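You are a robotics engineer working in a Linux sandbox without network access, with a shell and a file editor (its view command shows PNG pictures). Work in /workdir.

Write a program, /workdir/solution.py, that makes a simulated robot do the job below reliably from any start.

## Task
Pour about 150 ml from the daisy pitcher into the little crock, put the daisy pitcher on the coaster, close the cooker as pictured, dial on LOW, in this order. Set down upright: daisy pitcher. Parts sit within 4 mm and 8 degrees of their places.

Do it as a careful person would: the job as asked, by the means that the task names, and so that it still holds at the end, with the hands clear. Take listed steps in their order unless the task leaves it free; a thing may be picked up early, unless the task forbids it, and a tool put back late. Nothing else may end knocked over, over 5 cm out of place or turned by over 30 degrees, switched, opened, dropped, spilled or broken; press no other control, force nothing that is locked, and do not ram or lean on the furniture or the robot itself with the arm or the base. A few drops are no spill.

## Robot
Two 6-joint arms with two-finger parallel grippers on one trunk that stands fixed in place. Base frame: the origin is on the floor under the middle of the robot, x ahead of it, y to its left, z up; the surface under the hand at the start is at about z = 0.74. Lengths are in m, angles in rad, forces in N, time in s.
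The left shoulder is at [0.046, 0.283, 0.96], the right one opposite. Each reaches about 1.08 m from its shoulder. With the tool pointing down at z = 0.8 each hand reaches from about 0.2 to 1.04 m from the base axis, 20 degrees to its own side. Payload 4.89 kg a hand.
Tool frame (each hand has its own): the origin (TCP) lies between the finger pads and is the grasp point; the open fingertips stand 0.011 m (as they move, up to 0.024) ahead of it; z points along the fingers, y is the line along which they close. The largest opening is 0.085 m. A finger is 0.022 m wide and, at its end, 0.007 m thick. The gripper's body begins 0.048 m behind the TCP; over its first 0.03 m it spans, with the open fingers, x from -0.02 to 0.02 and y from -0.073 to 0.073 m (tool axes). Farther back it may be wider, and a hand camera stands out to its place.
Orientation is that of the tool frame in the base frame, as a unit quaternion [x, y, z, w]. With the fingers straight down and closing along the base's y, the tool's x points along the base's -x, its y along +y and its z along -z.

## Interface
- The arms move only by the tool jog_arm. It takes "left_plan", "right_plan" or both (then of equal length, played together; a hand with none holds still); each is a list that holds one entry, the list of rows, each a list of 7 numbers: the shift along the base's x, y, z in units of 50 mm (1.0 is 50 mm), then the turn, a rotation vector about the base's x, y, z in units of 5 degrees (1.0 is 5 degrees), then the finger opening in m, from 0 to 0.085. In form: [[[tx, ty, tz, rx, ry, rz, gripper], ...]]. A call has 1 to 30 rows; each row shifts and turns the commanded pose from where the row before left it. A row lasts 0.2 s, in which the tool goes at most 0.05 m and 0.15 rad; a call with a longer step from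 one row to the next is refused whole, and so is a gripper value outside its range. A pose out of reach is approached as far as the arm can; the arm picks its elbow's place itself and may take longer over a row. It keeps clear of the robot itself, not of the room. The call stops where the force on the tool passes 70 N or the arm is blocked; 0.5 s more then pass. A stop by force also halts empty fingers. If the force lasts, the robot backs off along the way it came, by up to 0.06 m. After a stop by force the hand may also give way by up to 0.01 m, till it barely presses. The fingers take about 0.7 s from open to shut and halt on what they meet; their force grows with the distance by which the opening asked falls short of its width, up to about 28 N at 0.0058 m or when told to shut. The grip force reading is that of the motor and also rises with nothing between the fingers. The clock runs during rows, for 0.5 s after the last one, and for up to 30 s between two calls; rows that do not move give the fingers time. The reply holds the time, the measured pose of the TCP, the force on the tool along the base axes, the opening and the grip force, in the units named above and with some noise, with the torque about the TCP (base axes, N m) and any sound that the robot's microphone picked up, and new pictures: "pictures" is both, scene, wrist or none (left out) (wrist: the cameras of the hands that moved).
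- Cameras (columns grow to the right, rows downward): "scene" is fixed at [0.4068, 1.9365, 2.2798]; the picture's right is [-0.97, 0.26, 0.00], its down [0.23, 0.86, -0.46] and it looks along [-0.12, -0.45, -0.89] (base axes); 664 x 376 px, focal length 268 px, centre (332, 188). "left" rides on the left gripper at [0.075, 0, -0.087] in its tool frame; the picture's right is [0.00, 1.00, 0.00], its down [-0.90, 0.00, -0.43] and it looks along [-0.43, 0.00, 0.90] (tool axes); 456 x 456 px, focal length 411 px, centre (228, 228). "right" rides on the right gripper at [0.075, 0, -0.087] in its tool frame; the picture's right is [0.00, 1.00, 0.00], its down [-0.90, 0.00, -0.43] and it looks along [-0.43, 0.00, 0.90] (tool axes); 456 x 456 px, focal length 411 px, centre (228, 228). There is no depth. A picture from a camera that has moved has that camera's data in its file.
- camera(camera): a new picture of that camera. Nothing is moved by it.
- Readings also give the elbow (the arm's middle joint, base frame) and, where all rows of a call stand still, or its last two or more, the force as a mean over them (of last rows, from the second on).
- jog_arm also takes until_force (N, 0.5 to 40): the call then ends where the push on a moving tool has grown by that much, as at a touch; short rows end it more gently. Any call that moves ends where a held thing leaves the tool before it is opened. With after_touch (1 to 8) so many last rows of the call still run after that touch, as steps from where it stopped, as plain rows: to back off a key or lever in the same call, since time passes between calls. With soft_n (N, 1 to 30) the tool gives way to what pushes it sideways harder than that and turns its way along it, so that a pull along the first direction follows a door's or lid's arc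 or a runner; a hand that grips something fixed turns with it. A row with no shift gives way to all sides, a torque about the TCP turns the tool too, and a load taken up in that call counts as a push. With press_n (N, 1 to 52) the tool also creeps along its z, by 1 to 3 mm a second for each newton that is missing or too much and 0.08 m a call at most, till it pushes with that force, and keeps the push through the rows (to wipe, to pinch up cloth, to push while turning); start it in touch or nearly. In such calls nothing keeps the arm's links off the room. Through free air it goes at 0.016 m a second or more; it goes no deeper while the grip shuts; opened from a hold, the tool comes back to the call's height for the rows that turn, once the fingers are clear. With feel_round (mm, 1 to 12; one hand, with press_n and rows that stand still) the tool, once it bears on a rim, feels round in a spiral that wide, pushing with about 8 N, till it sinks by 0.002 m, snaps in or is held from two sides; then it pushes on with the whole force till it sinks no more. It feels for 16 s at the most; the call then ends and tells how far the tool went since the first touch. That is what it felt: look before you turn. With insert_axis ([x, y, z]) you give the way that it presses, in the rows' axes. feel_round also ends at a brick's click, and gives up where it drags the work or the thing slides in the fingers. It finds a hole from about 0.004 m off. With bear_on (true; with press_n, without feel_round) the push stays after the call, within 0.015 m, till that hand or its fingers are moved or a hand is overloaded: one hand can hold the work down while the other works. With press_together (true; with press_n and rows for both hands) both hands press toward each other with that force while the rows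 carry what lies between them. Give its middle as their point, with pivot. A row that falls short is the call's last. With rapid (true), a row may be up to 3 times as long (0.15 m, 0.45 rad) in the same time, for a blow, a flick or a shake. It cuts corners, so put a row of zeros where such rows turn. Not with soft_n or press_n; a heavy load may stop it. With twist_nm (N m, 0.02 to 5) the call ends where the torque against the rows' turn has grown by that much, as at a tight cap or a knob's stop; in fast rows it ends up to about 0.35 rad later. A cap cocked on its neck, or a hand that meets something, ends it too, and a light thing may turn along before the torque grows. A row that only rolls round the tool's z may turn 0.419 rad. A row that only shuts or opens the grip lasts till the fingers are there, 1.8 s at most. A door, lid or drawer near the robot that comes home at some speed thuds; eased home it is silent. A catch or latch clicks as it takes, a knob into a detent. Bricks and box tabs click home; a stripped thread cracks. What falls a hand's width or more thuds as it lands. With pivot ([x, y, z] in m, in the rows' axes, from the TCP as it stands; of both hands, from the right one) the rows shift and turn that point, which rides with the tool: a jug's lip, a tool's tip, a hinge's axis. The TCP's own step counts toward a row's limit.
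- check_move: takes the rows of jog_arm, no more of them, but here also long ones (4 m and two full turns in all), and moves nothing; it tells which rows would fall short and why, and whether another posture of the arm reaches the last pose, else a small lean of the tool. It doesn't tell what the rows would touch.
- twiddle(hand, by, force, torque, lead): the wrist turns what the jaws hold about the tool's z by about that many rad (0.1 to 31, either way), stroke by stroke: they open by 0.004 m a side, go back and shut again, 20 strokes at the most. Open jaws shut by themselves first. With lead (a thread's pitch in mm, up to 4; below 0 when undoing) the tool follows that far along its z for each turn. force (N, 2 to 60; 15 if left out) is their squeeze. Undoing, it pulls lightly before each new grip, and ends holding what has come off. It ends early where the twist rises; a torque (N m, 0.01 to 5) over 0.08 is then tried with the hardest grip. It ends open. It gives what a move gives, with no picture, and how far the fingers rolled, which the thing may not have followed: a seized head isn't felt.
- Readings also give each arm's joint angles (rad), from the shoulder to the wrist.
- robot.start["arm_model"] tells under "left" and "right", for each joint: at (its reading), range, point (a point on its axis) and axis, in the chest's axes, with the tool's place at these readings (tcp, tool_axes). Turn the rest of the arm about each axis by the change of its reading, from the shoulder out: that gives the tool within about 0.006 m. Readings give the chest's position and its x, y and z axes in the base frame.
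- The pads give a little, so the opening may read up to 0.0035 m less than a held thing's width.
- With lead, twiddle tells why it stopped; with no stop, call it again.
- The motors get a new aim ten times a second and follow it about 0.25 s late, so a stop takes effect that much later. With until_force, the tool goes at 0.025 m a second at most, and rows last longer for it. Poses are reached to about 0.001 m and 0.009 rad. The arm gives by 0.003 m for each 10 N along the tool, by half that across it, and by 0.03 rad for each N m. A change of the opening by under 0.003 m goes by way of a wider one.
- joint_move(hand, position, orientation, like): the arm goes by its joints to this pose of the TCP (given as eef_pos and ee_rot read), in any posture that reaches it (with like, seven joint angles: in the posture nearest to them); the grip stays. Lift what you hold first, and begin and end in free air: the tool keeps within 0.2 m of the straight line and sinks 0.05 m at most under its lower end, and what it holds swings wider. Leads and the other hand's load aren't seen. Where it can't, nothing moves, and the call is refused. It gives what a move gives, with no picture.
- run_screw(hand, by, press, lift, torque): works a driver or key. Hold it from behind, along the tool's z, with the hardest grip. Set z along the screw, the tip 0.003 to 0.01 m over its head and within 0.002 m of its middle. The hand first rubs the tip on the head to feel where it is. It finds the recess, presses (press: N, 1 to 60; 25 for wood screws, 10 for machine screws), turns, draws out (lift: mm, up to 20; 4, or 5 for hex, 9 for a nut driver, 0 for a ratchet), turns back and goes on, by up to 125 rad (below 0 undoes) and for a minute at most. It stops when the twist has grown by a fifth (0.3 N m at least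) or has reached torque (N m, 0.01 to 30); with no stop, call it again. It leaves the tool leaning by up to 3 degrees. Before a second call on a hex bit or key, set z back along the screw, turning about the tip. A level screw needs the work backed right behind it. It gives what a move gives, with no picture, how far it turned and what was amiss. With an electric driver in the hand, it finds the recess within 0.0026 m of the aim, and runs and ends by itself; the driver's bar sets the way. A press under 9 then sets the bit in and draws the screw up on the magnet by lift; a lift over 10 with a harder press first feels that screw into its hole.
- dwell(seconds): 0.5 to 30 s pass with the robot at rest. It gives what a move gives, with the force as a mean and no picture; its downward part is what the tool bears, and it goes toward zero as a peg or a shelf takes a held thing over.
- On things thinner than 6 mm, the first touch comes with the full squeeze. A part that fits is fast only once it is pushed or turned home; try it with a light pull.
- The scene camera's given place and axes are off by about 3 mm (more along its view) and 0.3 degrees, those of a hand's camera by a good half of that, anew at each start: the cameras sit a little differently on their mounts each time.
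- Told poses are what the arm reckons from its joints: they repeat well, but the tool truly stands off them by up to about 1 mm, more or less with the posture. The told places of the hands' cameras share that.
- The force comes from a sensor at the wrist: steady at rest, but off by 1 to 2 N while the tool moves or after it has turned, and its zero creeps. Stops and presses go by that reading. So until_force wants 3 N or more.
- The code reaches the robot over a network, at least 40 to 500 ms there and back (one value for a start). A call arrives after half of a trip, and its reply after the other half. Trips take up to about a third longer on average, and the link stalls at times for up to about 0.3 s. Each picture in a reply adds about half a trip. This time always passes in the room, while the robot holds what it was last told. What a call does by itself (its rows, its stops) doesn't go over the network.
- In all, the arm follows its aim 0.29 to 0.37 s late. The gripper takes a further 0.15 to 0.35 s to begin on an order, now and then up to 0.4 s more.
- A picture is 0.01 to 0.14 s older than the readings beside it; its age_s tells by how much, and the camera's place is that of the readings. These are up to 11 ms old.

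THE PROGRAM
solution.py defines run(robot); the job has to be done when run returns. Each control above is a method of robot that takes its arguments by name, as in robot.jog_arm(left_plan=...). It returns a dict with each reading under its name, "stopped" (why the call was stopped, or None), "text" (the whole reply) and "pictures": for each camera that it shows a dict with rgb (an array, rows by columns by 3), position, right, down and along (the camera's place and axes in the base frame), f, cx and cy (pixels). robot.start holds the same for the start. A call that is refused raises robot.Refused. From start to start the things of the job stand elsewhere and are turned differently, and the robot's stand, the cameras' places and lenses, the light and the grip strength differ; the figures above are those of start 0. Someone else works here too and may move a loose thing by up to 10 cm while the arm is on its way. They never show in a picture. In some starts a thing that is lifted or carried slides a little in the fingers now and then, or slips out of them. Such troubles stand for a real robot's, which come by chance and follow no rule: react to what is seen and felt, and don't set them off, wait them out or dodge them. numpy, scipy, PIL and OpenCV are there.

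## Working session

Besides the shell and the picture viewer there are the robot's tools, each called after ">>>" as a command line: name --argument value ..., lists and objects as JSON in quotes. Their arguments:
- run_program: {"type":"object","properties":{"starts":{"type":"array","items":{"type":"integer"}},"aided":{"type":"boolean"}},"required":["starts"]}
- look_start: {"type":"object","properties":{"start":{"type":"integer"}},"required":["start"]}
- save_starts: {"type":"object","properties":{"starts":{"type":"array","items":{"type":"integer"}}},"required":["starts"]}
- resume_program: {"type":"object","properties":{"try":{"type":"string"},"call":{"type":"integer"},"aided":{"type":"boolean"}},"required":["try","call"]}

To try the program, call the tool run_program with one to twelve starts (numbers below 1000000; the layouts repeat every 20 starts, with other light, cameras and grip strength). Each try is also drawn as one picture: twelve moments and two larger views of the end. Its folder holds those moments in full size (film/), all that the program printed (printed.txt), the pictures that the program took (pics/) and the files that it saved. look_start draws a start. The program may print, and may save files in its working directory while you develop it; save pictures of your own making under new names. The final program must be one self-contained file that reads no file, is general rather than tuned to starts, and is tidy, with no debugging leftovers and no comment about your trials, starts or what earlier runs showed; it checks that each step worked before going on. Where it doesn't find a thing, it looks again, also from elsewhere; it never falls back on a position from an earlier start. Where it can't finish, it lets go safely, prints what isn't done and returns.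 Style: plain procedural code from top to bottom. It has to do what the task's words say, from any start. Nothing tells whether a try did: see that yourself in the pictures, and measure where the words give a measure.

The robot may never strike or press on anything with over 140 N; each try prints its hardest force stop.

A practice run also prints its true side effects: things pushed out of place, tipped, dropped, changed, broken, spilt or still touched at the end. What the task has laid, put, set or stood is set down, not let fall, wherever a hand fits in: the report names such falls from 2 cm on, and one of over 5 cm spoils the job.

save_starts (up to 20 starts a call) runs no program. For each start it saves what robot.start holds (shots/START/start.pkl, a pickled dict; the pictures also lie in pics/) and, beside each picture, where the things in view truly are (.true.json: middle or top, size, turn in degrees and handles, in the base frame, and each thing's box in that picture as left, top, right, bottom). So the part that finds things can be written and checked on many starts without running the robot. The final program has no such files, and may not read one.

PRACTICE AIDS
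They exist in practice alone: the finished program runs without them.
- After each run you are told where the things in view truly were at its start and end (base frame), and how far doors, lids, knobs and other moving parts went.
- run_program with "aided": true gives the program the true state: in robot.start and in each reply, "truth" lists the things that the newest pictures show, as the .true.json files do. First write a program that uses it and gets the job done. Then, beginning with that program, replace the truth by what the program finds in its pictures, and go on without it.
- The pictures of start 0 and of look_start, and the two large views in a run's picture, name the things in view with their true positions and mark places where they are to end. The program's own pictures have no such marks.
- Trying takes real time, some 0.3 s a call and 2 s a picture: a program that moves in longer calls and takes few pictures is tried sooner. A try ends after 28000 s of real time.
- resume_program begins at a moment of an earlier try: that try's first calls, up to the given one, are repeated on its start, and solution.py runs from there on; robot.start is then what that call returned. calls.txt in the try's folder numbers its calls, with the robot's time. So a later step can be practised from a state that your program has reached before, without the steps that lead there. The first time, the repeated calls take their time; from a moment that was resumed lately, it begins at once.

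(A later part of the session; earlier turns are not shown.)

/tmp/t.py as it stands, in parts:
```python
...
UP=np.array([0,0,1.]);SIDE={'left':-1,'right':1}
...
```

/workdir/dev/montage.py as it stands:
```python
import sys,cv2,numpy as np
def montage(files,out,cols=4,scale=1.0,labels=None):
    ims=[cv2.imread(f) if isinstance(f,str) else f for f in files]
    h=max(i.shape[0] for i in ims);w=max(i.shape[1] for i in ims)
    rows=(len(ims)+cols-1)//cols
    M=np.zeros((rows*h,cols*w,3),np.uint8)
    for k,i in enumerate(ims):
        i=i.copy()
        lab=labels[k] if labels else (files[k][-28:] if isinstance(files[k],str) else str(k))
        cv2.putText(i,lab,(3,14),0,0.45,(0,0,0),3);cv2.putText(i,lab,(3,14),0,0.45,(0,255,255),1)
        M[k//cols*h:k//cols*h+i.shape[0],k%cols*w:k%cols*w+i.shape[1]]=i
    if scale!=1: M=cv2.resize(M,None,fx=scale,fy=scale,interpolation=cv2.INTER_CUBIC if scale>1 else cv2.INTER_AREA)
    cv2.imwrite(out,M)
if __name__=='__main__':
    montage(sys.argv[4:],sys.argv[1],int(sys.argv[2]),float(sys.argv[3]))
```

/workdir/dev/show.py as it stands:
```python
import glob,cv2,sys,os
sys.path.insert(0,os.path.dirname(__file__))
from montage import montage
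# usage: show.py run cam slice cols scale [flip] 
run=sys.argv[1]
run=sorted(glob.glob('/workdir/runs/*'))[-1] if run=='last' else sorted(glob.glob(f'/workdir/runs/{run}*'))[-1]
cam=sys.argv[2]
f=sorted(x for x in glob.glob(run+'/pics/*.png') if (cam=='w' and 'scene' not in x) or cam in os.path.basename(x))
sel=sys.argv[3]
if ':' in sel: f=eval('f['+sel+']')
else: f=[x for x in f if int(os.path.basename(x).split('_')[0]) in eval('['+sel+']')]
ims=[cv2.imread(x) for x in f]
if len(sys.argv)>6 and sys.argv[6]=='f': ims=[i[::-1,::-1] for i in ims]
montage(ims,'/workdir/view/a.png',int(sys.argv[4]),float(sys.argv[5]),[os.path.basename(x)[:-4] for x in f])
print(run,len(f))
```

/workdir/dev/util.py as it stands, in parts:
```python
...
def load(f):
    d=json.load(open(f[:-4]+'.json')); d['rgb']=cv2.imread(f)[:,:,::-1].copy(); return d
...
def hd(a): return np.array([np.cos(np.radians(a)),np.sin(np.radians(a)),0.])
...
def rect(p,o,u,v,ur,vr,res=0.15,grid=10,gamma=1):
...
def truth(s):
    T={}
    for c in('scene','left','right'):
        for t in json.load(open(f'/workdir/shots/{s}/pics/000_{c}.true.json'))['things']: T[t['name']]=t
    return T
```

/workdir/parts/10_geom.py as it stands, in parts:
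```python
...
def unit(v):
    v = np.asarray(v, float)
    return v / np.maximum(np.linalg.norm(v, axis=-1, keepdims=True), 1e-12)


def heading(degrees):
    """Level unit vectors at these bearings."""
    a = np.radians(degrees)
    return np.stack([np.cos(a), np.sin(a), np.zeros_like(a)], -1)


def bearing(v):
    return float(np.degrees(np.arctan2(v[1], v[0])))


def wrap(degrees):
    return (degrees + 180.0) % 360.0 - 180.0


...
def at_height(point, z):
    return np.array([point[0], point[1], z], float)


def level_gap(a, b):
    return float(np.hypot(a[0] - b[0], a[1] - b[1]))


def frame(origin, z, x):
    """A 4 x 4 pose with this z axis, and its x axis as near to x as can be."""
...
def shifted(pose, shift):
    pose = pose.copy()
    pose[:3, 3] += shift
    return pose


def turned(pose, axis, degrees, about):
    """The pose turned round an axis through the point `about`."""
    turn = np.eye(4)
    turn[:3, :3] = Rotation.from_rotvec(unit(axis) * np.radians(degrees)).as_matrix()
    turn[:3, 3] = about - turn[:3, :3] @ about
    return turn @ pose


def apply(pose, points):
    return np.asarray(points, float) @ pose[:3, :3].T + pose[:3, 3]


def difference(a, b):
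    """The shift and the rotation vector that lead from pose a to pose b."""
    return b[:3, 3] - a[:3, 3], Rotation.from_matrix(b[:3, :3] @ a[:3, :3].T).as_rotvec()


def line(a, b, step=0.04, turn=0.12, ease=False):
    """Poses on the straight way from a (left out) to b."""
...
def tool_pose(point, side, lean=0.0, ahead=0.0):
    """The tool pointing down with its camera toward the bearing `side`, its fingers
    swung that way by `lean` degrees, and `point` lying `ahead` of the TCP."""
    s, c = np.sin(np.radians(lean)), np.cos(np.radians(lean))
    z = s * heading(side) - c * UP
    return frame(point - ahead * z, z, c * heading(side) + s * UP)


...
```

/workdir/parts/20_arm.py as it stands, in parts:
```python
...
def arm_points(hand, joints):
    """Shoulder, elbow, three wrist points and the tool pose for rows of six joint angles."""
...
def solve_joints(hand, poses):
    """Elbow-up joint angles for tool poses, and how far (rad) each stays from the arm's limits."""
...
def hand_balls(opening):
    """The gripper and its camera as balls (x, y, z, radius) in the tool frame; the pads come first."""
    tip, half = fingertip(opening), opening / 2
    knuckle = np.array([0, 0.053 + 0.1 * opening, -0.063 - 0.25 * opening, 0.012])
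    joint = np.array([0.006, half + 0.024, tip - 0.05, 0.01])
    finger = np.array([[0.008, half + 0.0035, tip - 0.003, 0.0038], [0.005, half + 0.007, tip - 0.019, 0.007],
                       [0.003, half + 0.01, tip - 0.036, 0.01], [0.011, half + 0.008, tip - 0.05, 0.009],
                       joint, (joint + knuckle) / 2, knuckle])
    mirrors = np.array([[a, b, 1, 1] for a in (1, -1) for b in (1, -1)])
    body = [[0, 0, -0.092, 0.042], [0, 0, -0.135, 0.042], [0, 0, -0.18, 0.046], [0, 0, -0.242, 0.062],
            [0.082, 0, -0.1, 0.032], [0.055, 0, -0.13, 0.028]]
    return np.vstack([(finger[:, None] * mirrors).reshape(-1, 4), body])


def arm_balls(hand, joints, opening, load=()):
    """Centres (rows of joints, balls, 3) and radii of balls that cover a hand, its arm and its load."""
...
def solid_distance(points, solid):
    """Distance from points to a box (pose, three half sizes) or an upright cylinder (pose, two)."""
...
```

>>> run_program --starts '[3]' --aided true

```text
start 3: the program ran to its end; ended at 13 s after 7 calls; force stops 0; side effects: none; picture: runs/005_start3/film.png
truly, at the start (base frame, m): daisy pitcher middle [0.835, 0.177, 0.8], turned -137.0 degrees; little crock middle [0.682, 0.067, 0.811], turned -135.0 degrees; coaster top [0.764, 0.304, 0.746], turned 45.0 degrees; little slow cooker middle [0.662, 0.087, 0.788], turned -135.0 degrees; lid seal middle [0.518, -0.126, 0.764], turned -135.0 degrees; little cooker lid middle [0.38, -0.036, 0.775], turned -53.0 degrees; dial thermometer middle [0.679, -0.149, 0.75], turned 19.0 degrees; right lid clip middle [0.604, -0.011, 0.833], turned to 70.0 degrees (shut 0.0, open 70.0); drying board middle [0.493, -0.101, 0.767], turned -135.0 degrees;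 slow cooker leaflet middle [0.865, -0.283, 0.873], turned -145.0 degrees
truly, at the end (base frame, m): daisy pitcher middle [0.835, 0.177, 0.8], turned -137.0 degrees; little crock middle [0.682, 0.067, 0.811], turned -135.0 degrees; coaster top [0.764, 0.304, 0.746], turned 45.0 degrees; little slow cooker middle [0.662, 0.087, 0.788], turned -135.0 degrees; lid seal middle [0.518, -0.126, 0.764], turned -135.0 degrees; little cooker lid middle [0.38, -0.036, 0.775], turned -53.0 degrees; dial thermometer middle [0.679, -0.149, 0.75], turned 19.0 degrees; right lid clip middle [0.604, -0.011, 0.833], turned to 70.0 degrees (shut 0.0, open 70.0); drying board middle [0.493, -0.101, 0.767], turned -135.0 degrees; left lid clip middle [0.76, 0.145, 0.833], turned to 70.0 degrees (shut 0.0, open 70.0); slow cooker leaflet middle [0.865, -0.283, 0.873], turned -145.0 degrees
truly, parts that move: right lid clip turns from 0 (shut) to 70 (open) degrees: 70 at the start, 70 to 70 on the way, 70 at the end; little cooker dial turns from 0 (shut) to 180 (open) degrees: 0 at the start, 0 to 0 on the way, 0 at the end; left lid clip turns from 0 (shut) to 70 (open) degrees: 70 at the start, 70 to 70 on the way, 70 at the end
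right t 2.2 at [ 0.5498 -0.0996  1.0005] err [-0.2  0.4  0.5] 0.26 F [-0.2, 0.0, 0.3] T [0.02, -0.04, -0.01] w 0.0099 0.2 []
left t 6.0 at [0.5505 0.1464 1.1511] err [ 0.5  0.8 -0.7] 0.1 F [-1.8, 7.9, -1.8] T [-0.75, -0.17, 0.18] w 0.0852 0.2 []
(array([ 0.5499, -0.0996,  1.0005]), array([[-1.   , -0.   , -0.004],
       [ 0.   ,  1.   , -0.002],
       [ 0.004, -0.002, -1.   ]]))
right t 10.5 at [ 0.5499 -0.0996  1.0004] err [-0.1  0.4  0.4] 0.38 F [0.3, 4.0, 2.4] T [-0.58, 0.0, 0.06] w 0.0099 0.0 []
(array([ 0.5499, -0.0996,  1.0004]), array([[-0.0028,  1.    , -0.0042],
       [ 1.    ,  0.0028, -0.0042],
       [-0.0042, -0.0042, -1.    ]]))
right t 12.8 at [ 0.5498 -0.1002  0.9994] err [-0.2 -0.2 -0.6] 0.2 F [0.4, 3.9, 2.7] T [-0.56, 0.01, 0.04] w 0.0849 0.0 []
(array([ 0.5498, -0.1002,  0.9994]), array([[-0.0028,  1.    ,  0.0014],
       [ 1.    ,  0.0028,  0.0014],
       [ 0.0014,  0.0014, -1.    ]]))
```

```bash
cd /workdir; cat >> /tmp/t.py <<'E'
import sys;sys.path.insert(0,'dev')
from util import *;from montage import montage
f=sorted(glob.glob('runs/005*/pics/*left.png'))[1:]
ims=[]
for k,(x,w) in enumerate(zip(f,(.01,.01,.085))):
    im=rect(load(x),[.55,-.1,1.0],hd(180),UP,(-120,130),(-40,270),res=.45,grid=20,gamma=.6)
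    for b in hand_balls(w):
        cv2.circle(im,(int((b[0 if k==0 else 1]*1000+120)/.45),int((270+b[2]*1000)/.45)),int(b[3]*1000/.45),(0,0,255),1)
    ims.append(im)
montage(ims,'view/a.png',3,1,['']*3)
E
python3 /tmp/t.py
```

```text
[[ 0.0006 -0.0005  0.0011 -0.0001  0.0011  0.0007]] (array([-0.0006,  0.0001, -0.0002]), array([0.0009, 0.001 , 0.0004]))
[[ 0.0004  0.0002  0.0013  0.0016 -0.0002  0.0004]] (array([ 0.0002,  0.0001, -0.0006]), array([ 0.0002, -0.0001,  0.    ]))
```

View /workdir/view/a.png

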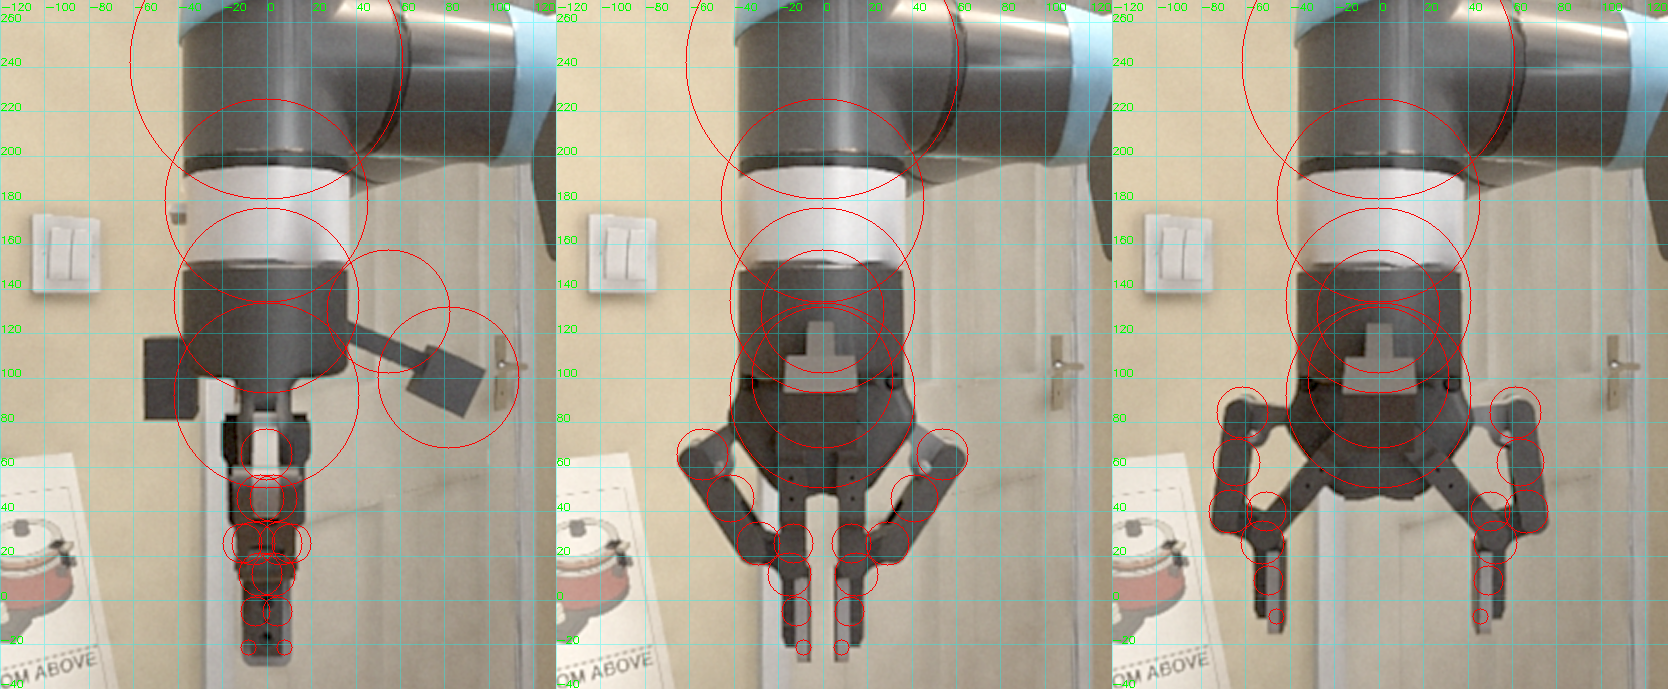

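```bash
cd /workdir; python3 - <<'E'
s=open('parts/20_arm.py').read()
s=s.replace("""    body = [[0, 0, -0.092, 0.042], [0, 0, -0.135, 0.042], [0, 0, -0.18, 0.046], [0, 0, -0.242, 0.062],
            [0.082, 0, -0.1, 0.032], [0.055, 0, -0.13, 0.028]]
""","""    body = [[0, 0.014, -0.066, 0.021], [0, -0.014, -0.066, 0.021], [0, 0, -0.12, 0.044], [0, 0, -0.175, 0.046],
            [0, 0, -0.242, 0.06], [-0.042, 0, -0.1, 0.025], [0.08, 0, -0.099, 0.026]]
""")
open('parts/20_arm.py','w').write(s)
E
cat > parts/00_head.py <<'E'
"""Fill and close the little slow cooker.

Pours 150 ml from the daisy pitcher into the crock, stands the pitcher on the coaster,
then follows the leaflet: seal, lid, both clips, thermometer, dial on LOW.
Everything is found with the two hand cameras. Lengths are in m, bearings in degrees.
"""

import itertools

import cv2
import numpy as np
from scipy import ndimage
from scipy.optimize import brentq, least_squares
from scipy.spatial.transform import Rotation

UP = np.array([0.0, 0.0, 1.0])

# The robot.
HANDS = ("left", "right")
OTHER = {"left": "right", "right": "left"}
SIDE = {"left": -1, "right": 1}
UPPER_ARM, FOREARM, WRIST_ACROSS, WRIST_LINK, WRIST_TO_TCP = 0.425, 0.392, 0.134, 0.1, 0.242
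JOINT_LOW = np.array([-1.9, -1.2, 0.25, -1.05, 0.35, -2.98])
JOINT_HIGH = np.array([1.9, 1.8, 2.75, 4.2, 2.8, 2.98])
WIDE_OPEN = 0.085

# The things, as heights above the floor and as sizes.
TABLE = 0.74
CROCK_TOP, FLANGE_TOP, COOKER_TOP = TABLE + 0.112, TABLE + 0.108, TABLE + 0.095
CROCK_BORE, COLLAR_RADIUS, FLANGE_RADIUS, COOKER_RADIUS = 0.054, 0.0585, 0.07, 0.075
HINGE_OUT, HINGE_HEIGHT, CLIP_OPEN = 0.083, TABLE + 0.082, 70.0
DIAL_OUT, DIAL_TOP, PANEL_TOP = 0.102, TABLE + 0.046, TABLE + 0.028
PITCHER_RADIUS, PITCHER_BORE, PITCHER_HEIGHT, PITCHER_DEPTH, SPOUT_OUT = 0.029, 0.0264, 0.12, 0.115, 0.035
COASTER_RADIUS, COASTER_TOP = 0.056, TABLE + 0.006
SEAL_INNER, SEAL_OUTER, SEAL_THICKNESS = 0.06, 0.069, 0.008
LID_RADIUS, LID_HEIGHT, KNOB_RADIUS = 0.069, 0.05, 0.0137
HEAD_RADIUS, HEAD_THICKNESS, PROBE_LENGTH = 0.017, 0.014, 0.11
BOARD_TOP = TABLE + 0.01

POUR_ML = 150.0

state = {}   # the robot, its newest readings and what its hands hold
scene = {}   # where the things were last seen


class Trouble(Exception):
    """A step could not be done."""


E
cat > parts/30_motion.py <<'E'
# ---------------------------------------------------------------- keeping clear

def post(centre, radius, top):
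    return frame(at_height(centre, (top + TABLE) / 2), UP, heading(0.0)), (radius, (top - TABLE) / 2)


def box(centre, toward, half):
    return frame(centre, UP, heading(toward)), half


def solids():
    """What the arms must keep clear of, as (name, solid) pairs."""
    found = [("table", box(np.array([0.6, 0, TABLE - 0.5]), 0.0, (2, 2, 0.5))),
             ("trunk", box(np.array([-0.03, 0, 0.7]), 0.0, (0.17, 0.55, 0.1)))]
    if "crock" in scene:
        crock, front = scene["crock"], scene["front"]
        found += [("cooker", post(crock, COOKER_RADIUS, CROCK_TOP)),
                  ("dial", box(at_height(crock, TABLE) + DIAL_OUT * heading(front), front,
                               (0.03, 0.04, DIAL_TOP - TABLE)))]
        for out in (front - 90, front + 90):
            found.append(("clips", box(at_height(crock, HINGE_HEIGHT + 0.012) + 0.105 * heading(out), out,
                                       (0.03, 0.015, 0.026))))
    if "pitcher" in scene:
        pitcher = scene["pitcher"]
        spout = bearing(pitcher[:3, 0])
        found += [("pitcher", post(pitcher[:3, 3], PITCHER_RADIUS, pitcher[2, 3])),
                  ("handle", box(apply(pitcher, [-0.044, 0, -0.053]), spout, (0.016, 0.005, 0.036)))]
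    if "lid" in scene:
        found += [("lid", post(scene["lid"], LID_RADIUS, scene["lid"][2] - 0.033)),
                  ("knob", post(scene["lid"], HEAD_RADIUS, scene["lid"][2]))]
    if "seal" in scene:
        found.append(("seal", post(scene["seal"], SEAL_OUTER, scene["seal"][2])))
    if "thermometer" in scene:
        head = scene["thermometer"][0]
        found.append(("thermometer", post(head, HEAD_RADIUS, head[2] + HEAD_RADIUS)))
    if "block" in scene:
        found.append(("block", post(scene["block"], 0.02, scene["block"][2])))
    if "leaflet" in scene:
        leaflet = scene["leaflet"]
        back = -unit(at_height(leaflet[:3, 2], 0))
        found += [("leaflet", (shifted(leaflet, -0.08 * leaflet[:3, 2]), (0.215, 0.155, 0.08))),
                  ("wall", box(leaflet[:3, 3] + 0.66 * back, bearing(back), (0.5, 0.7, 1.5)))]
    return found


def clearance(hand, joints, opening, load=(), skip=(), other=False):
    """The least distance from the arm and its load to anything else, for each row of joints."""
    centres, radii = arm_balls(hand, joints, opening, load)
    gaps = []
    for name, solid in solids():
        if name not in skip:
            gap = solid_distance(centres, solid) - radii
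            gaps.append(gap[:, 4:].min(1) if name == "table" and "pads" in skip else gap.min(1))
    own = np.linalg.norm(centres[:, :-12, None] - centres[:, None, -10:], axis=-1)
    gaps.append((own - radii[:-12, None] - radii[-10:]).min((1, 2)) + 0.01)
    if other:
        far = OTHER[hand]
        theirs, sizes = arm_balls(far, joints_of(far), width_of(far), state["load"][far])
        apart = np.linalg.norm(centres[:, :, None] - theirs[0], axis=-1) - radii[:, None] - sizes
        gaps.append(apart.min((1, 2)) - 0.015)
    return np.min(gaps, 0)


def strain(hand, poses, opening, load=(), skip=(), other=False, joined=True):
    """How awkward a run of tool poses is: 0 with room to spare, inf if it can't be done."""
    joints, spare = solve_joints(hand, poses)
    if spare.min() < 0 or (joined and np.abs(np.diff(joints, axis=0)).max(initial=0) > 1.3):
        return np.inf
    room = clearance(hand, joints, opening, load, skip, other).min()
    if room < 0.002:
        return np.inf
    return 2 * max(0.0, 1 - spare.min() / 0.3) ** 2 + 5 * max(0.0, 1 - room / 0.025) ** 2


def cheapest(options, extra_cost):
    """The (cost, *choice) option that is cheapest with extra_cost(*choice) added; None if none works."""
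    best, least = None, np.inf
    for cost, *choice in sorted(options, key=lambda option: option[0]):
        if cost >= least:
            break
        cost += extra_cost(*choice)
        if cost < least:
            best, least = choice, cost
    return best


# ---------------------------------------------------------------- moving

def pose_of(hand):
    pose = np.eye(4)
    pose[:3, :3] = Rotation.from_quat(state["readings"][hand + "_ee_rot"]).as_matrix()
    pose[:3, 3] = state["readings"][hand + "_eef_pos"]
    return pose


def joints_of(hand):
    return np.delete(state["readings"][hand + "_joint angles"], 2)


def width_of(hand):
    return state["readings"][hand + "_grip_width"]


def force_of(hand):
    readings = state["readings"]
    return np.array(readings.get(hand + "_mean force", readings[hand + "_force"]))


def play(hand, poses, rest=0, **options):
    """Lead the tool through the poses, one row each, then rest. Returns why it stopped, or None."""
    rows, last = [], pose_of(hand)
    for pose in poses:
        for part in line(last, pose, 0.048, 0.145):
            shift, spin = difference(last, part)
            rows.append([*(shift / 0.05), *(np.degrees(spin) / 5)])
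            last = part
    rows = [[float(v) for v in [*row, state["opening"][hand]]] for row in rows + [[0] * 6] * rest]
    for first in range(0, len(rows), 30):
        reply = state["robot"].jog_arm(**{hand + "_plan": [rows[first:first + 30]]}, **options)
        state["readings"] = reply
        if reply["stopped"]:
            return reply["stopped"]
    return None


def go(hand, pose, step=0.035, **options):
    return play(hand, line(pose_of(hand), pose, step, ease="until_force" not in options), **options)


def settle(hand, pose, point=(0, 0, 0), within=0.0005):
    """Nudge the tool until the point that it carries (tool axes) is where `pose` would put it."""
    for _ in range(5):
        miss = apply(pose, point) - apply(pose_of(hand), point)
        if np.abs(miss).max() < within or play(hand, [shifted(pose_of(hand), 0.8 * miss)]):
            return


def set_grip(hand, opening):
    state["opening"][hand] = opening
    play(hand, [], rest=4)
    return width_of(hand)


def joint_line(stations):
    """Rows of joint angles that lead through the stations."""
    rows = [stations[0]]
    for a, b in zip(stations, stations[1:]):
        count = max(2, int(np.ceil(np.abs((b - a) * [2, 2, 1.5, 1, 1, 1]).max() / 0.09)))
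        part = np.arange(1, count + 1)[:, None] / count
        rows += list(a + (b - a) * part * part * (3 - 2 * part))
    return np.array(rows)


def free_route(hand, goal):
    """Joint angles along a clear way to the goal pose, or None."""
    start = pose_of(hand)

    def raised(pose, lift):
        inward = unit(at_height(state["shoulder"][hand] - pose[:3, 3], 0))
        for pull in (0.0, 0.4, 1.0):
            joints, spare = solve_joints(hand, shifted(pose, lift * (UP + pull * inward)))
            if lift and spare[0] > 0:
                return [joints[0]]
        return []

    ends = solve_joints(hand, [start, goal])[0]
    tucked = np.array([ends[:, 0].mean(), -0.1, 1.5, 1.4, np.pi / 2, ends[:, 5].mean()])
    lifts = sorted(itertools.product((0.0, 0.08, 0.18), repeat=2), key=sum)
    for wanted, middle, (rise, drop) in itertools.product((0.035, 0.012), ([], [tucked]), lifts):
        route = joint_line([ends[0]] + raised(start, rise) + middle + raised(goal, drop) + [ends[1]])
        room = clearance(hand, route, width_of(hand), state["load"][hand], other=True)
        places = arm_points(hand, route)[-1][:, :3, 3]
        allowed = [room[end] - 0.004 + 0.2 * np.linalg.norm(places - places[end], axis=1) for end in (0, -1)]
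        if np.all(room >= np.minimum(wanted, np.minimum(*allowed))):
            return route
    return None


def travel(hand, goal):
    """Take the tool to a pose by a clear way."""
    route = free_route(hand, goal)
    if route is None:
        raise Trouble(f"no clear way for the {hand} hand")
    stopped = play(hand, list(arm_points(hand, route[1:])[-1]))
    if np.linalg.norm(difference(pose_of(hand), goal)[0]) > 0.01:
        raise Trouble(f"the {hand} hand was held up ({stopped})")


def park(hand):
    """Draw a hand up and aside, out of the other one's way."""
    for swing in (15.0, 40.0, 65.0, 85.0):
        place = state["shoulder"][hand] + 0.36 * heading(-SIDE[hand] * swing) + 0.26 * UP
        if "crock" not in scene or level_gap(place, scene["crock"]) > 0.45:
            break
    if np.linalg.norm(pose_of(hand)[:3, 3] - place) > 0.02:
        travel(hand, tool_pose(place, 180 - SIDE[hand] * swing))


def reach(hand, goal):
    """Travel, with the other hand out of the way."""
    park(OTHER[hand])
    travel(hand, goal)


E
cat > parts/60_pour.py <<'E'
# ---------------------------------------------------------------- pouring

PITCHER_BALLS = np.array([[0, 0, -z, 0.032] for z in (0.02, 0.045, 0.07, 0.095)]
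                         + [[-0.05, 0, -z, 0.016] for z in (0.03, 0.06)]
                         + [[0.022 * x, 0.022 * y, -0.113, 0.009] for x, y in ((1, 0), (-1, 0), (0, 1), (0, -1))])


def carried(pose, balls):
    """Balls given in a thing's frame, in the frame in which that thing has this pose."""
    return np.column_stack([apply(pose, balls[:, :3]), balls[:, 3]])


def held_at_tilt(tilt):
    """The ml that stay in the pitcher when it is tipped this far toward its spout."""
    x = np.linspace(-PITCHER_BORE, PITCHER_BORE, 400)
    depth = np.clip(PITCHER_DEPTH - (PITCHER_BORE - x) * np.tan(np.radians(tilt)), 0, None)
    return 1e6 * np.sum(2 * np.sqrt(np.abs(PITCHER_BORE ** 2 - x ** 2)) * depth) * (x[1] - x[0])


def tilt_keeping(ml):
    ml = np.clip(ml, held_at_tilt(89.0) + 0.01, held_at_tilt(0.0) - 0.01)
    return brentq(lambda tilt: held_at_tilt(tilt) - ml, 0.0, 89.0)


def pouring_pose(toward, tilt, extra):
    """The pitcher tipped toward a bearing, its lip over the crock and its belly clear of the rim."""
    a = np.radians(max(tilt, 1.0))
    height = CROCK_TOP + 0.024 + extra + min(PITCHER_HEIGHT * np.cos(a), 0.05 / np.tan(a))
    lip = at_height(scene["crock"], height) - 0.014 * heading(toward)
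    upright = frame(lip - SPOUT_OUT * heading(toward), UP, heading(toward))
    return turned(upright, heading(toward + 90), tilt, lip)


def upright_way(hand, in_hand, a, b, step=0.03, turn=0.12):
    """Tool poses that carry the upright pitcher from a to b, turning it the way the wrist allows."""
    short = wrap(bearing(b[:3, 0]) - bearing(a[:3, 0]))
    shift = b[:3, 3] - a[:3, 3]
    first = a @ np.linalg.inv(in_hand)
    for spin in (short, short - np.copysign(360, short)):
        count = int(1.5 * max(np.linalg.norm(shift) / step, np.radians(abs(spin)) / turn)) + 2
        parts = [t * t * (3 - 2 * t) for t in np.linspace(0, 1, count)]
        way = [shifted(turned(first, UP, t * spin, a[:3, 3]), t * shift) for t in parts]
        if np.abs(np.diff(solve_joints(hand, way)[0], axis=0)).max() < 1.3:
            break
    return way


def carrying_pose(place, spout):
    return frame(at_height(place, CROCK_TOP + PITCHER_HEIGHT + 0.04), UP, heading(spout))


def plan_pour(hand, in_hand, start):
    """The best (cost, bearing, extra height) for pouring with this grip, from the carrying pose `start`."""
    load, to_tool = carried(in_hand, PITCHER_BALLS), np.linalg.inv(in_hand)
    spout = bearing(start[:3, 0])

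    def cost(toward, extra):
        tipping = [pouring_pose(toward, tilt, extra) @ to_tool for tilt in (0, 25, 45, 60, 72, 86)]
        total = strain(hand, tipping, 2 * PITCHER_RADIUS, load, ("pitcher", "handle"))
        if np.isfinite(total):
            way = upright_way(hand, in_hand, start, carrying_pose(scene["crock"], toward), 0.1, 0.5)
            total += strain(hand, way, 2 * PITCHER_RADIUS, load, ("pitcher", "handle"))
        return total

    options = [(abs(turn) / 150 + 40 * extra, spout + turn, extra)
               for turn in np.arange(-180.0, 180.0, 20.0) for extra in (0.0, 0.02)]
    choice = cheapest(options, cost)
    if choice is None:
        return np.inf, None, None
    return cost(*choice) + abs(choice[0] - spout) / 150 + 40 * choice[1], *choice


def plan_standing(hand, in_hand, start):
    """The best (cost, spout bearing) for standing the pitcher on the coaster with this grip."""
    load, to_tool = carried(in_hand, PITCHER_BALLS), np.linalg.inv(in_hand)

    def cost(spout):
        down = frame(scene["coaster"] + PITCHER_HEIGHT * UP, UP, heading(spout)) @ to_tool
        total = strain(hand, [down, shifted(down, -0.07 * down[:3, 2])], WIDE_OPEN, skip=("pitcher", "handle"))
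        if np.isfinite(total):
            way = upright_way(hand, in_hand, start, carrying_pose(scene["coaster"], spout), 0.1, 0.5)
            total += strain(hand, way + [shifted(down, 0.03 * UP)], 2 * PITCHER_RADIUS, load, ("pitcher", "handle"))
        return total

    options = [(abs(turn) / 150, bearing(start[:3, 0]) + turn) for turn in np.arange(-180.0, 180.0, 20.0)]
    choice = cheapest(options, cost)
    return (np.inf, None) if choice is None else (cost(*choice), choice[0])


def pitcher_grip(side, lean):
    """The tool round the pitcher's neck, its camera `side` degrees from the spout."""
    pitcher = scene["pitcher"]
    return tool_pose(pitcher[:3, 3] - 0.028 * UP, bearing(pitcher[:3, 0]) + side, lean)


def plan_pitcher_grip():
    """(hand, side, lean) of a grip that serves for lifting, pouring and setting down."""
    pitcher = scene["pitcher"]
    lifted = carrying_pose(pitcher[:3, 3], bearing(pitcher[:3, 0]))

    def cost(hand, side, lean):
        grip = pitcher_grip(side, lean)
        way_in = [shifted(grip, -back * grip[:3, 2]) for back in (0.09, 0.06, 0.03, 0.0)]
        total = strain(hand, way_in, 0.08, skip=("pitcher",))
        if np.isfinite(total):
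            in_hand = np.linalg.inv(grip) @ pitcher
            pouring, toward, _ = plan_pour(hand, in_hand, lifted)
            total += pouring
        if np.isfinite(total):
            total += plan_standing(hand, in_hand, carrying_pose(scene["crock"], toward))[0]
        return total

    options = []
    for hand, flip, skew, lean in itertools.product(HANDS, (0, 180), range(-45, 46, 15), range(-60, 61, 10)):
        toward_spout = lean if flip == 0 else -lean
        options.append((abs(skew) / 45 + abs(toward_spout - 25) / 50 + abs(lean - 25) / 50, hand, flip + skew, lean))
    choice = cheapest(options, cost)
    if choice is None:
        raise Trouble("the pitcher can't be gripped for pouring")
    return choice


E
cat > dev/aid.py <<'E'
# ---- dev only
import time,pickle
TR={}
def logwrap(robot):
    class W:
        start=robot.start; Refused=robot.Refused
        def __getattr__(s,n):
            f=getattr(robot,n)
            def g(**k):
                r=f(**k)
                for t in r.get('truth') or []: TR[t['name']]=t
                state['n']=state.get('n',0)+1
                if n=='jog_arm':
                    h='left' if 'left_plan' in k else 'right'
                    extra=[l for l in r['text'].split('\n') if not l.startswith(('left','right','chest','clock'))]
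                    if VERB or r['stopped'] or extra: print(' #%d'%state['n'],r['clock'],h,len(k[h+'_plan'][0]),r[h+'_eef_pos'],'F',r[h+'_force'],'T',r[h+'_torque'],'w',r[h+'_grip_width'],r[h+'_finger_force'],r['stopped'] or '',extra or '')
                return r
            return g
    for t in robot.start.get('truth') or []: TR[t['name']]=t
    np.set_printoptions(precision=4,suppress=True,linewidth=200)
    return W()
VERB=True
def from_truth(T):
    g=lambda n:np.array(T[n].get('centre',T[n].get('top')))
    scene['crock']=at_height(g('little crock'),CROCK_TOP);scene['front']=T['little crock']['yaw']-90
    y=T['daisy pitcher']['yaw'];scene['pitcher']=frame(g('daisy pitcher')+.06*UP+.017*heading(y),UP,heading(y))
    scene['coaster']=at_height(g('coaster'),COASTER_TOP)
    scene['lid']=g('little cooker lid')+.025*UP;scene['seal']=g('lid seal')+.004*UP
    t=T['dial thermometer'];a=heading(t['yaw']-90)*np.sin(np.radians(t['tilt']))+UP*np.cos(np.radians(t['tilt']))
    scene['thermometer']=(g('dial thermometer')+a*.0515,g('dial thermometer')-a*.0585)
    if 'slow cooker leaflet' in T: c=g('slow cooker leaflet');f=T['slow cooker leaflet']['yaw']-90
    else: f=scene['front'];c=at_height(scene['crock'],.873)-.35*heading(f)+.1*heading(f+90)
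    scene['leaflet']=frame(c+.025*heading(f),heading(f)*.883+UP*.47,heading(f+90))
def setup(robot):
    state.update(robot=robot,readings=robot.start,load={h:() for h in HANDS},opening={h:WIDE_OPEN for h in HANDS},
      shoulder={'left':np.array([.06,.42,.96]),'right':np.array([.06,-.42,.96])})
def snap(h): return state['robot'].camera(camera=h)['pictures'][h]
MOUNT=np.eye(4);MOUNT[:3,:3]=Rotation.from_matrix(np.array([[0,1,0],[-0.9026,0,-0.4305],[-0.4305,0,0.9026]]).T).as_matrix();MOUNT[:3,3]=[.075,0,-.087]
def dview(h,target,az,el,dist):
    opts=[]
    for da in range(-180,180,20):
      for de in (0,-10,10,-20):
        for roll in range(0,360,30):
            n=heading(az+da)*np.cos(np.radians(el+de))+UP*np.sin(np.radians(el+de))
            c=turned(frame(target+dist*n,-n,heading(az+da+90.)),n,roll,target)
            opts.append((abs(da)/90+abs(de)/20+abs(wrap(roll-180))/300,c@np.linalg.inv(MOUNT)))
    ch=cheapest(opts,lambda p:strain(h,[p],WIDE_OPEN,other=True))
    travel(h,ch[0]);return snap(h)
E
cat > dev/plantest.py <<'E'
import sys,glob;sys.path.insert(0,'dev')
import util
for f in sorted(glob.glob('parts/*.py'))+['dev/aid.py']: exec(open(f).read())
for s in range(20):
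    class R: start=pickle.load(open(f'shots/{s}/start.pkl','rb'))
    setup(R);scene.clear();from_truth(util.truth(s));t=time.time()
    try:
        h,side,lean=plan_pitcher_grip();P=scene['pitcher'];ih=np.linalg.inv(pitcher_grip(side,lean))@P
        print(s,h,side,lean,round(bearing(P[:3,0])),np.round(plan_pour(h,ih,carrying_pose(P[:3,3],bearing(P[:3,0]))),2),round(time.time()-t,1))
    except Trouble as e: print(s,e)
E
python3 dev/plantest.py
```

```text
0 left 210 10 155 [4.98e+00 5.50e+01 2.00e-02] 3.8
1 left 30 30 -128 [ 1.35e+00 -1.68e+02  2.00e-02] 4.0
2 left 30 30 95 [1.07e+00 5.50e+01 2.00e-02] 4.0
3 left 0 20 -137 [ 1.16e+00 -1.77e+02  2.00e-02] 1.4
4 left 0 20 -137 [ 1.16e+00 -9.70e+01  2.00e-02] 1.9
5 left -15 20 64 [1.09e+00 1.04e+02 2.00e-02] 2.2
6 left 225 0 154 [1.60e+00 1.74e+02 2.00e-02] 0.7
7 left 15 20 -150 [ 1.09e+00 -1.90e+02  2.00e-02] 1.7
8 left 15 20 -153 [ 9.90e-01 -1.73e+02  2.00e-02] 1.6
9 left 15 30 -121 [ 9.60e-01 -1.01e+02  2.00e-02] 1.6
10 the pitcher can't be gripped for pouring
11 left 15 30 -125 [ 9.60e-01 -1.05e+02  2.00e-02] 1.6
12 left 0 30 -9 [2.12e+00 7.10e+01 2.00e-02] 3.5
13 left 30 20 -159 [ 1.10e+00 -1.59e+02  2.00e-02] 3.1
14 left 0 30 -120 [ 9.3e-01 -1.0e+02  2.0e-02] 1.0
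15 the pitcher can't be gripped for pouring
16 left 0 30 -116 [ 9.6e-01 -9.6e+01  2.0e-02] 1.5
17 left 0 30 -111 [ 9.80e-01 -1.31e+02  2.00e-02] 1.8
18 left 30 20 -160 [ 1.26e+00 -1.80e+02  2.00e-02] 2.8
19 left 0 20 -131 [ 1.15e+00 -9.10e+01  2.00e-02] 2.4
```

```bash
cd /workdir; cat > build.sh <<'E'
#!/bin/bash
# build.sh [dev main]  : no arg = final
cd /workdir
if [ -z "$1" ]; then cat parts/*.py > solution.py; else cat parts/*.py dev/aid.py "$@" > solution.py; fi
python3 -m py_compile solution.py
E
chmod +x build.sh; cat > dev/m1.py <<'E'
def run(robot):
    robot=logwrap(robot);setup(robot);from_truth(TR)
    h,side,lean=plan_pitcher_grip();P=scene['pitcher'];grip=pitcher_grip(side,lean);o=OTHER[h]
    reach(h,shifted(grip,-.09*grip[:3,2]));snap(h)
    go(h,grip);settle(h,grip);set_grip(h,0);snap(h)
    ih=np.linalg.inv(pose_of(h))@P;tt=np.linalg.inv(ih);del scene['pitcher'];state['load'][h]=carried(ih,PITCHER_BALLS)
    up=carrying_pose(P[:3,3],bearing(P[:3,0]))
    go(h,up@tt,.02,rest=4);snap(h)
    _,tw,ex=plan_pour(h,ih,up)
    over=carrying_pose(scene['crock'],tw)
    play(h,upright_way(h,ih,up,over))
    dview(o,scene['crock'],tw+90,45,.3)
    go(h,pouring_pose(tw,0,ex)@tt)
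    last=0
    for t in (30,45,55,65,72,77):
        play(h,[pouring_pose(tw,a,ex)@tt for a in np.arange(last+1,t+.1,1.0)],rest=12);last=t
        snap(h);snap(o);print(t,force_of(h),TR['daisy pitcher'],TR['little crock'])
    play(h,[pouring_pose(tw,a,ex)@tt for a in np.linspace(last,0,22)],rest=5);snap(h);snap(o);print(force_of(h))
    park(o)
    _,sp=plan_standing(h,ih,over)
    go(h,over@tt)
    play(h,upright_way(h,ih,over,carrying_pose(scene['coaster'],sp)))
    down=frame(scene["coaster"] + PITCHER_HEIGHT * UP, UP, heading(sp))@tt
    go(h,shifted(down,.012*UP));go(h,shifted(down,-.006*UP),.002,until_force=5);print(down[:3,3])
    set_grip(h,.085);go(h,shifted(down,-.09*down[:3,2]));snap(h)
    dview(h,scene['crock'],135,60,.25)
E
./build.sh dev/m1.py
```

```text
(no output)
```

>>> run_program --starts '[3]' --aided true

```text
start 3: the program ran to its end; ended at 106 s after 44 calls; force stops 0; side effects: none; picture: runs/006_start3/film.png
truly, at the start (base frame, m): daisy pitcher middle [0.835, 0.177, 0.8], turned -137.0 degrees; little crock middle [0.682, 0.067, 0.811], turned -135.0 degrees; coaster top [0.764, 0.304, 0.746], turned 45.0 degrees; little slow cooker middle [0.662, 0.087, 0.788], turned -135.0 degrees; lid seal middle [0.518, -0.126, 0.764], turned -135.0 degrees; little cooker lid middle [0.38, -0.036, 0.775], turned -53.0 degrees; dial thermometer middle [0.679, -0.149, 0.75], turned 19.0 degrees; right lid clip middle [0.604, -0.011, 0.833], turned to 70.0 degrees (shut 0.0, open 70.0); drying board middle [0.493, -0.101, 0.767], turned -135.0 degrees; slow cooker leaflet middle [0.865, -0.283, 0.873], turned -145.0 degrees
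truly, at the end (base frame, m): daisy pitcher middle [0.781, 0.305, 0.806], turned -177.0 degrees; little crock middle [0.682, 0.067, 0.811], turned -135.0 degrees; coaster top [0.764, 0.304, 0.746], turned 45.0 degrees; little slow cooker middle [0.662, 0.087, 0.788], turned -135.0 degrees; lid seal middle [0.518, -0.126, 0.764], turned -135.0 degrees; little cooker lid middle [0.38, -0.036, 0.775], turned -53.0 degrees; dial thermometer middle [0.679, -0.149, 0.75], turned 19.0 degrees; right lid clip middle [0.604, -0.011, 0.833], turned to 70.0 degrees (shut 0.0, open 70.0); left lid clip middle [0.76, 0.145, 0.833], turned to 70.0 degrees (shut 0.0, open 70.0); little cooker dial middle [0.61, 0.139, 0.777], turned to 0.0 degrees (shut 0.0, open 180.0); coaster middle [0.764, 0.304, 0.743], turned -135.0 degrees; drying board middle [0.493, -0.101, 0.767], turned -135.0 degrees; second light switch rocker middle [0.757, -0.635, 1.193], turned to 7.0 degrees (shut -7.0, open 7.0); light switch rocker middle [0.776, -0.616, 1.193], turned to 7.0 degrees (shut -7.0, open 7.0)
truly, parts that move: right lid clip turns from 0 (shut) to 70 (open) degrees: 70 at the start, 70 to 70 on the way, 70 at the end; second light switch rocker turns from -7 (shut) to 7 (open) degrees: 7 at the start, 7 to 7 on the way, 7 at the end; light switch rocker turns from -7 (shut) to 7 (open) degrees: 7 at the start, 7 to 7 on the way, 7 at the end; left lid clip turns from 0 (shut) to 70 (open) degrees: 70 at the start, 70 to 70 on the way, 70 at the end; little cooker dial turns from 0 (shut) to 180 (open) degrees: 0 at the start, 0 to 0 on the way, 0 at the end
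2]}
 #23 61.8 left 22 [0.7358, 0.0704, 0.9394] F [-0.6, -1.9, -4.8] T [0.25, -0.13, 0.17] w 0.0564 31.0  
65 [-0.77 -1.93 -5.21] {'name': 'daisy pitcher', 'centre': [0.772, 0.072, 0.942], 'size': [0.092, 0.058, 0.12], 'yaw': -177.0, 'tilt': 65, 'foot_top_z': [0.874, 1.009]} {'name': 'little crock', 'centre': [0.682, 0.067, 0.811], 'size': [0.14, 0.138, 0.082], 'yaw': -135.0, 'tilt': 0, 'foot_top_z': [0.77, 0.852]}
 #26 67.3 left 19 [0.7327, 0.07, 0.9358] F [-1.2, -1.9, -5.4] T [0.24, -0.35, 0.2] w 0.0564 30.7  
72 [-1.17 -1.64 -5.26] {'name': 'daisy pitcher', 'centre': [0.769, 0.072, 0.943], 'size': [0.092, 0.058, 0.12], 'yaw': -176.0, 'tilt': 72, 'foot_top_z': [0.88, 1.005]} {'name': 'little crock', 'centre': [0.682, 0.067, 0.811], 'size': [0.14, 0.138, 0.082], 'yaw': -135.0, 'tilt': 0, 'foot_top_z': [0.77, 0.852]}
 #29 72.5 left 17 [0.7309, 0.0698, 0.9352] F [-0.5, -2.1, -4.9] T [0.24, -0.28, 0.23] w 0.0564 30.3  
77 [-0.33 -1.77 -5.14] {'name': 'daisy pitcher', 'centre': [0.766, 0.072, 0.945], 'size': [0.092, 0.058, 0.12], 'yaw': -176.0, 'tilt': 77, 'foot_top_z': [0.886, 1.004]} {'name': 'little crock', 'centre': [0.682, 0.067, 0.811], 'size': [0.14, 0.138, 0.082], 'yaw': -135.0, 'tilt': 0, 'foot_top_z': [0.77, 0.852]}
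 #32 79.7 left 27 [0.731, 0.0699, 0.9883] F [0.8, 0.8, -1.2] T [-0.15, 0.07, 0.05] w 0.0564 31.2  
[ 0.54  0.94 -0.71]
 #35 86.0 right 23 [0.4074, -0.5124, 1.2198] F [0.2, 1.6, 0.6] T [-0.22, 0.01, 0.02] w 0.0852 0.1  
 #36 87.6 left 3 [0.6805, 0.0666, 0.9843] F [0.8, 1.1, -2.1] T [-0.17, 0.09, 0.04] w 0.0564 30.4  
 #37 91.3 left 14 [0.7636, 0.3046, 0.9838] F [-0.2, 0.4, -1.2] T [-0.1, -0.09, 0.04] w 0.0564 30.5  
 #38 93.4 left 6 [0.7634, 0.3037, 0.8496] F [-0.2, 0.5, -1.2] T [-0.1, -0.07, 0.04] w 0.0564 31.0  
 #39 96.0 left 9 [0.7635, 0.3038, 0.8381] F [1.3, 0.2, -1.4] T [0.0, 0.13, 0.02] w 0.0564 30.7 stopped in row 9 (left hand): the force on the tool changed by as much as was asked; the commanded pose now lies on the row's line, as far along as the tool got ["stopped in row 9 (left hand): the force on the tool changed by as much as was asked; the commanded pose now lies on the row's line, as far along as the tool got"]
[0.7634 0.3041 0.8381]
 #40 98.4 left 4 [0.7634, 0.3037, 0.8381] F [0.7, 0.1, 0.5] T [0.0, 0.05, 0.01] w 0.0852 0.1  
 #41 100.1 left 4 [0.794, 0.3054, 0.9227] F [0.7, 0.7, 0.0] T [-0.08, 0.08, 0.01] w 0.0852 0.1  
 #43 105.4 left 19 [0.6513, 0.0976, 0.9874] F [-0.3, 4.2, -1.5] T [-0.58, -0.08, -0.06] w 0.0852 0.0
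```

```bash
cd /workdir; python3 dev/show.py last w 2: 5 0.75; grep -v '^ #' runs/006*/printed.txt | cut -c1-210; head -12 runs/006*/printed.txt
```

```text
/workdir/runs/006_start3 20
30 [-0.98 -0.44 -4.35] {'name': 'daisy pitcher', 'centre': [0.772, 0.071, 0.956], 'size': [0.092, 0.058, 0.12], 'yaw': -177.0, 'tilt': 30, 'foot_top_z': [0.881, 1.031]} {'name': 'little crock', 'centre': [0.682
45 [-1.32 -1.38 -4.73] {'name': 'daisy pitcher', 'centre': [0.774, 0.073, 0.94], 'size': [0.092, 0.058, 0.12], 'yaw': -176.0, 'tilt': 45, 'foot_top_z': [0.865, 1.015]} {'name': 'little crock', 'centre': [0.682,
55 [-0.93 -1.33 -5.  ] {'name': 'daisy pitcher', 'centre': [0.775, 0.072, 0.939], 'size': [0.092, 0.058, 0.12], 'yaw': -176.0, 'tilt': 55, 'foot_top_z': [0.866, 1.011]} {'name': 'little crock', 'centre': [0.682
65 [-0.77 -1.93 -5.21] {'name': 'daisy pitcher', 'centre': [0.772, 0.072, 0.942], 'size': [0.092, 0.058, 0.12], 'yaw': -177.0, 'tilt': 65, 'foot_top_z': [0.874, 1.009]} {'name': 'little crock', 'centre': [0.682
72 [-1.17 -1.64 -5.26] {'name': 'daisy pitcher', 'centre': [0.769, 0.072, 0.943], 'size': [0.092, 0.058, 0.12], 'yaw': -176.0, 'tilt': 72, 'foot_top_z': [0.88, 1.005]} {'name': 'little crock', 'centre': [0.682,
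77 [-0.33 -1.77 -5.14] {'name': 'daisy pitcher', 'centre': [0.766, 0.072, 0.945], 'size': [0.092, 0.058, 0.12], 'yaw': -176.0, 'tilt': 77, 'foot_top_z': [0.886, 1.004]} {'name': 'little crock', 'centre': [0.682
[ 0.54  0.94 -0.71]
[0.7634 0.3041 0.8381]
 #1 6.1 right 20 [0.4081, -0.5132, 1.2197] F [0.3, 1.4, -0.2] T [-0.2, 0.02, 0.0] w 0.0852 0.1  
 #2 12.1 left 25 [0.8453, 0.1867, 0.9163] F [0.5, -2.8, 1.0] T [0.41, 0.01, -0.11] w 0.0852 0.1  
 #4 14.2 left 4 [0.8221, 0.1652, 0.8321] F [0.3, -2.3, 0.9] T [0.35, 0.01, -0.07] w 0.0852 0.1  
 #5 16.5 left 4 [0.822, 0.1651, 0.8321] F [0.9, -2.9, 0.8] T [0.43, 0.09, -0.13] w 0.0564 30.9  
 #7 21.1 left 16 [0.8221, 0.1652, 0.984] F [-0.1, -2.4, -3.8] T [0.3, -0.03, -0.11] w 0.0564 30.9  
 #9 24.5 left 10 [0.6816, 0.0673, 0.9842] F [0.9, 1.0, -3.1] T [-0.17, 0.11, 0.07] w 0.0564 30.8  
 #10 30.1 right 23 [0.6877, -0.0455, 1.0075] F [-1.2, -3.0, -2.3] T [0.57, -0.12, -0.13] w 0.0852 0.0  
 #12 32.0 left 3 [0.7297, 0.0699, 0.9888] F [-0.1, 0.7, -2.7] T [-0.15, -0.05, 0.03] w 0.0564 30.8  
 #13 38.9 left 30 [0.7406, 0.0693, 0.9751] F [-0.5, -0.2, -3.8] T [0.03, 0.0, 0.02] w 0.0564 30.8  
 #14 42.2 left 12 [0.7406, 0.0691, 0.9749] F [-0.9, -0.4, -4.2] T [0.05, -0.08, 0.03] w 0.0564 30.9  
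30 [-0.98 -0.44 -4.35] {'name': 'daisy pitcher', 'centre': [0.772, 0.071, 0.956], 'size': [0.092, 0.058, 0.12], 'yaw': -177.0, 'tilt': 30, 'foot_top_z': [0.881, 1.031]} {'name': 'little crock', 'centre': [0.682, 0.067, 0.811], 'size': [0.14, 0.138, 0.082], 'yaw': -135.0, 'tilt': 0, 'foot_top_z': [0.77, 0.852]}
 #17 49.4 left 27 [0.7394, 0.0702, 0.9505] F [-1.5, -1.3, -4.3] T [0.17, -0.12, 0.06] w 0.0564 30.8  
```

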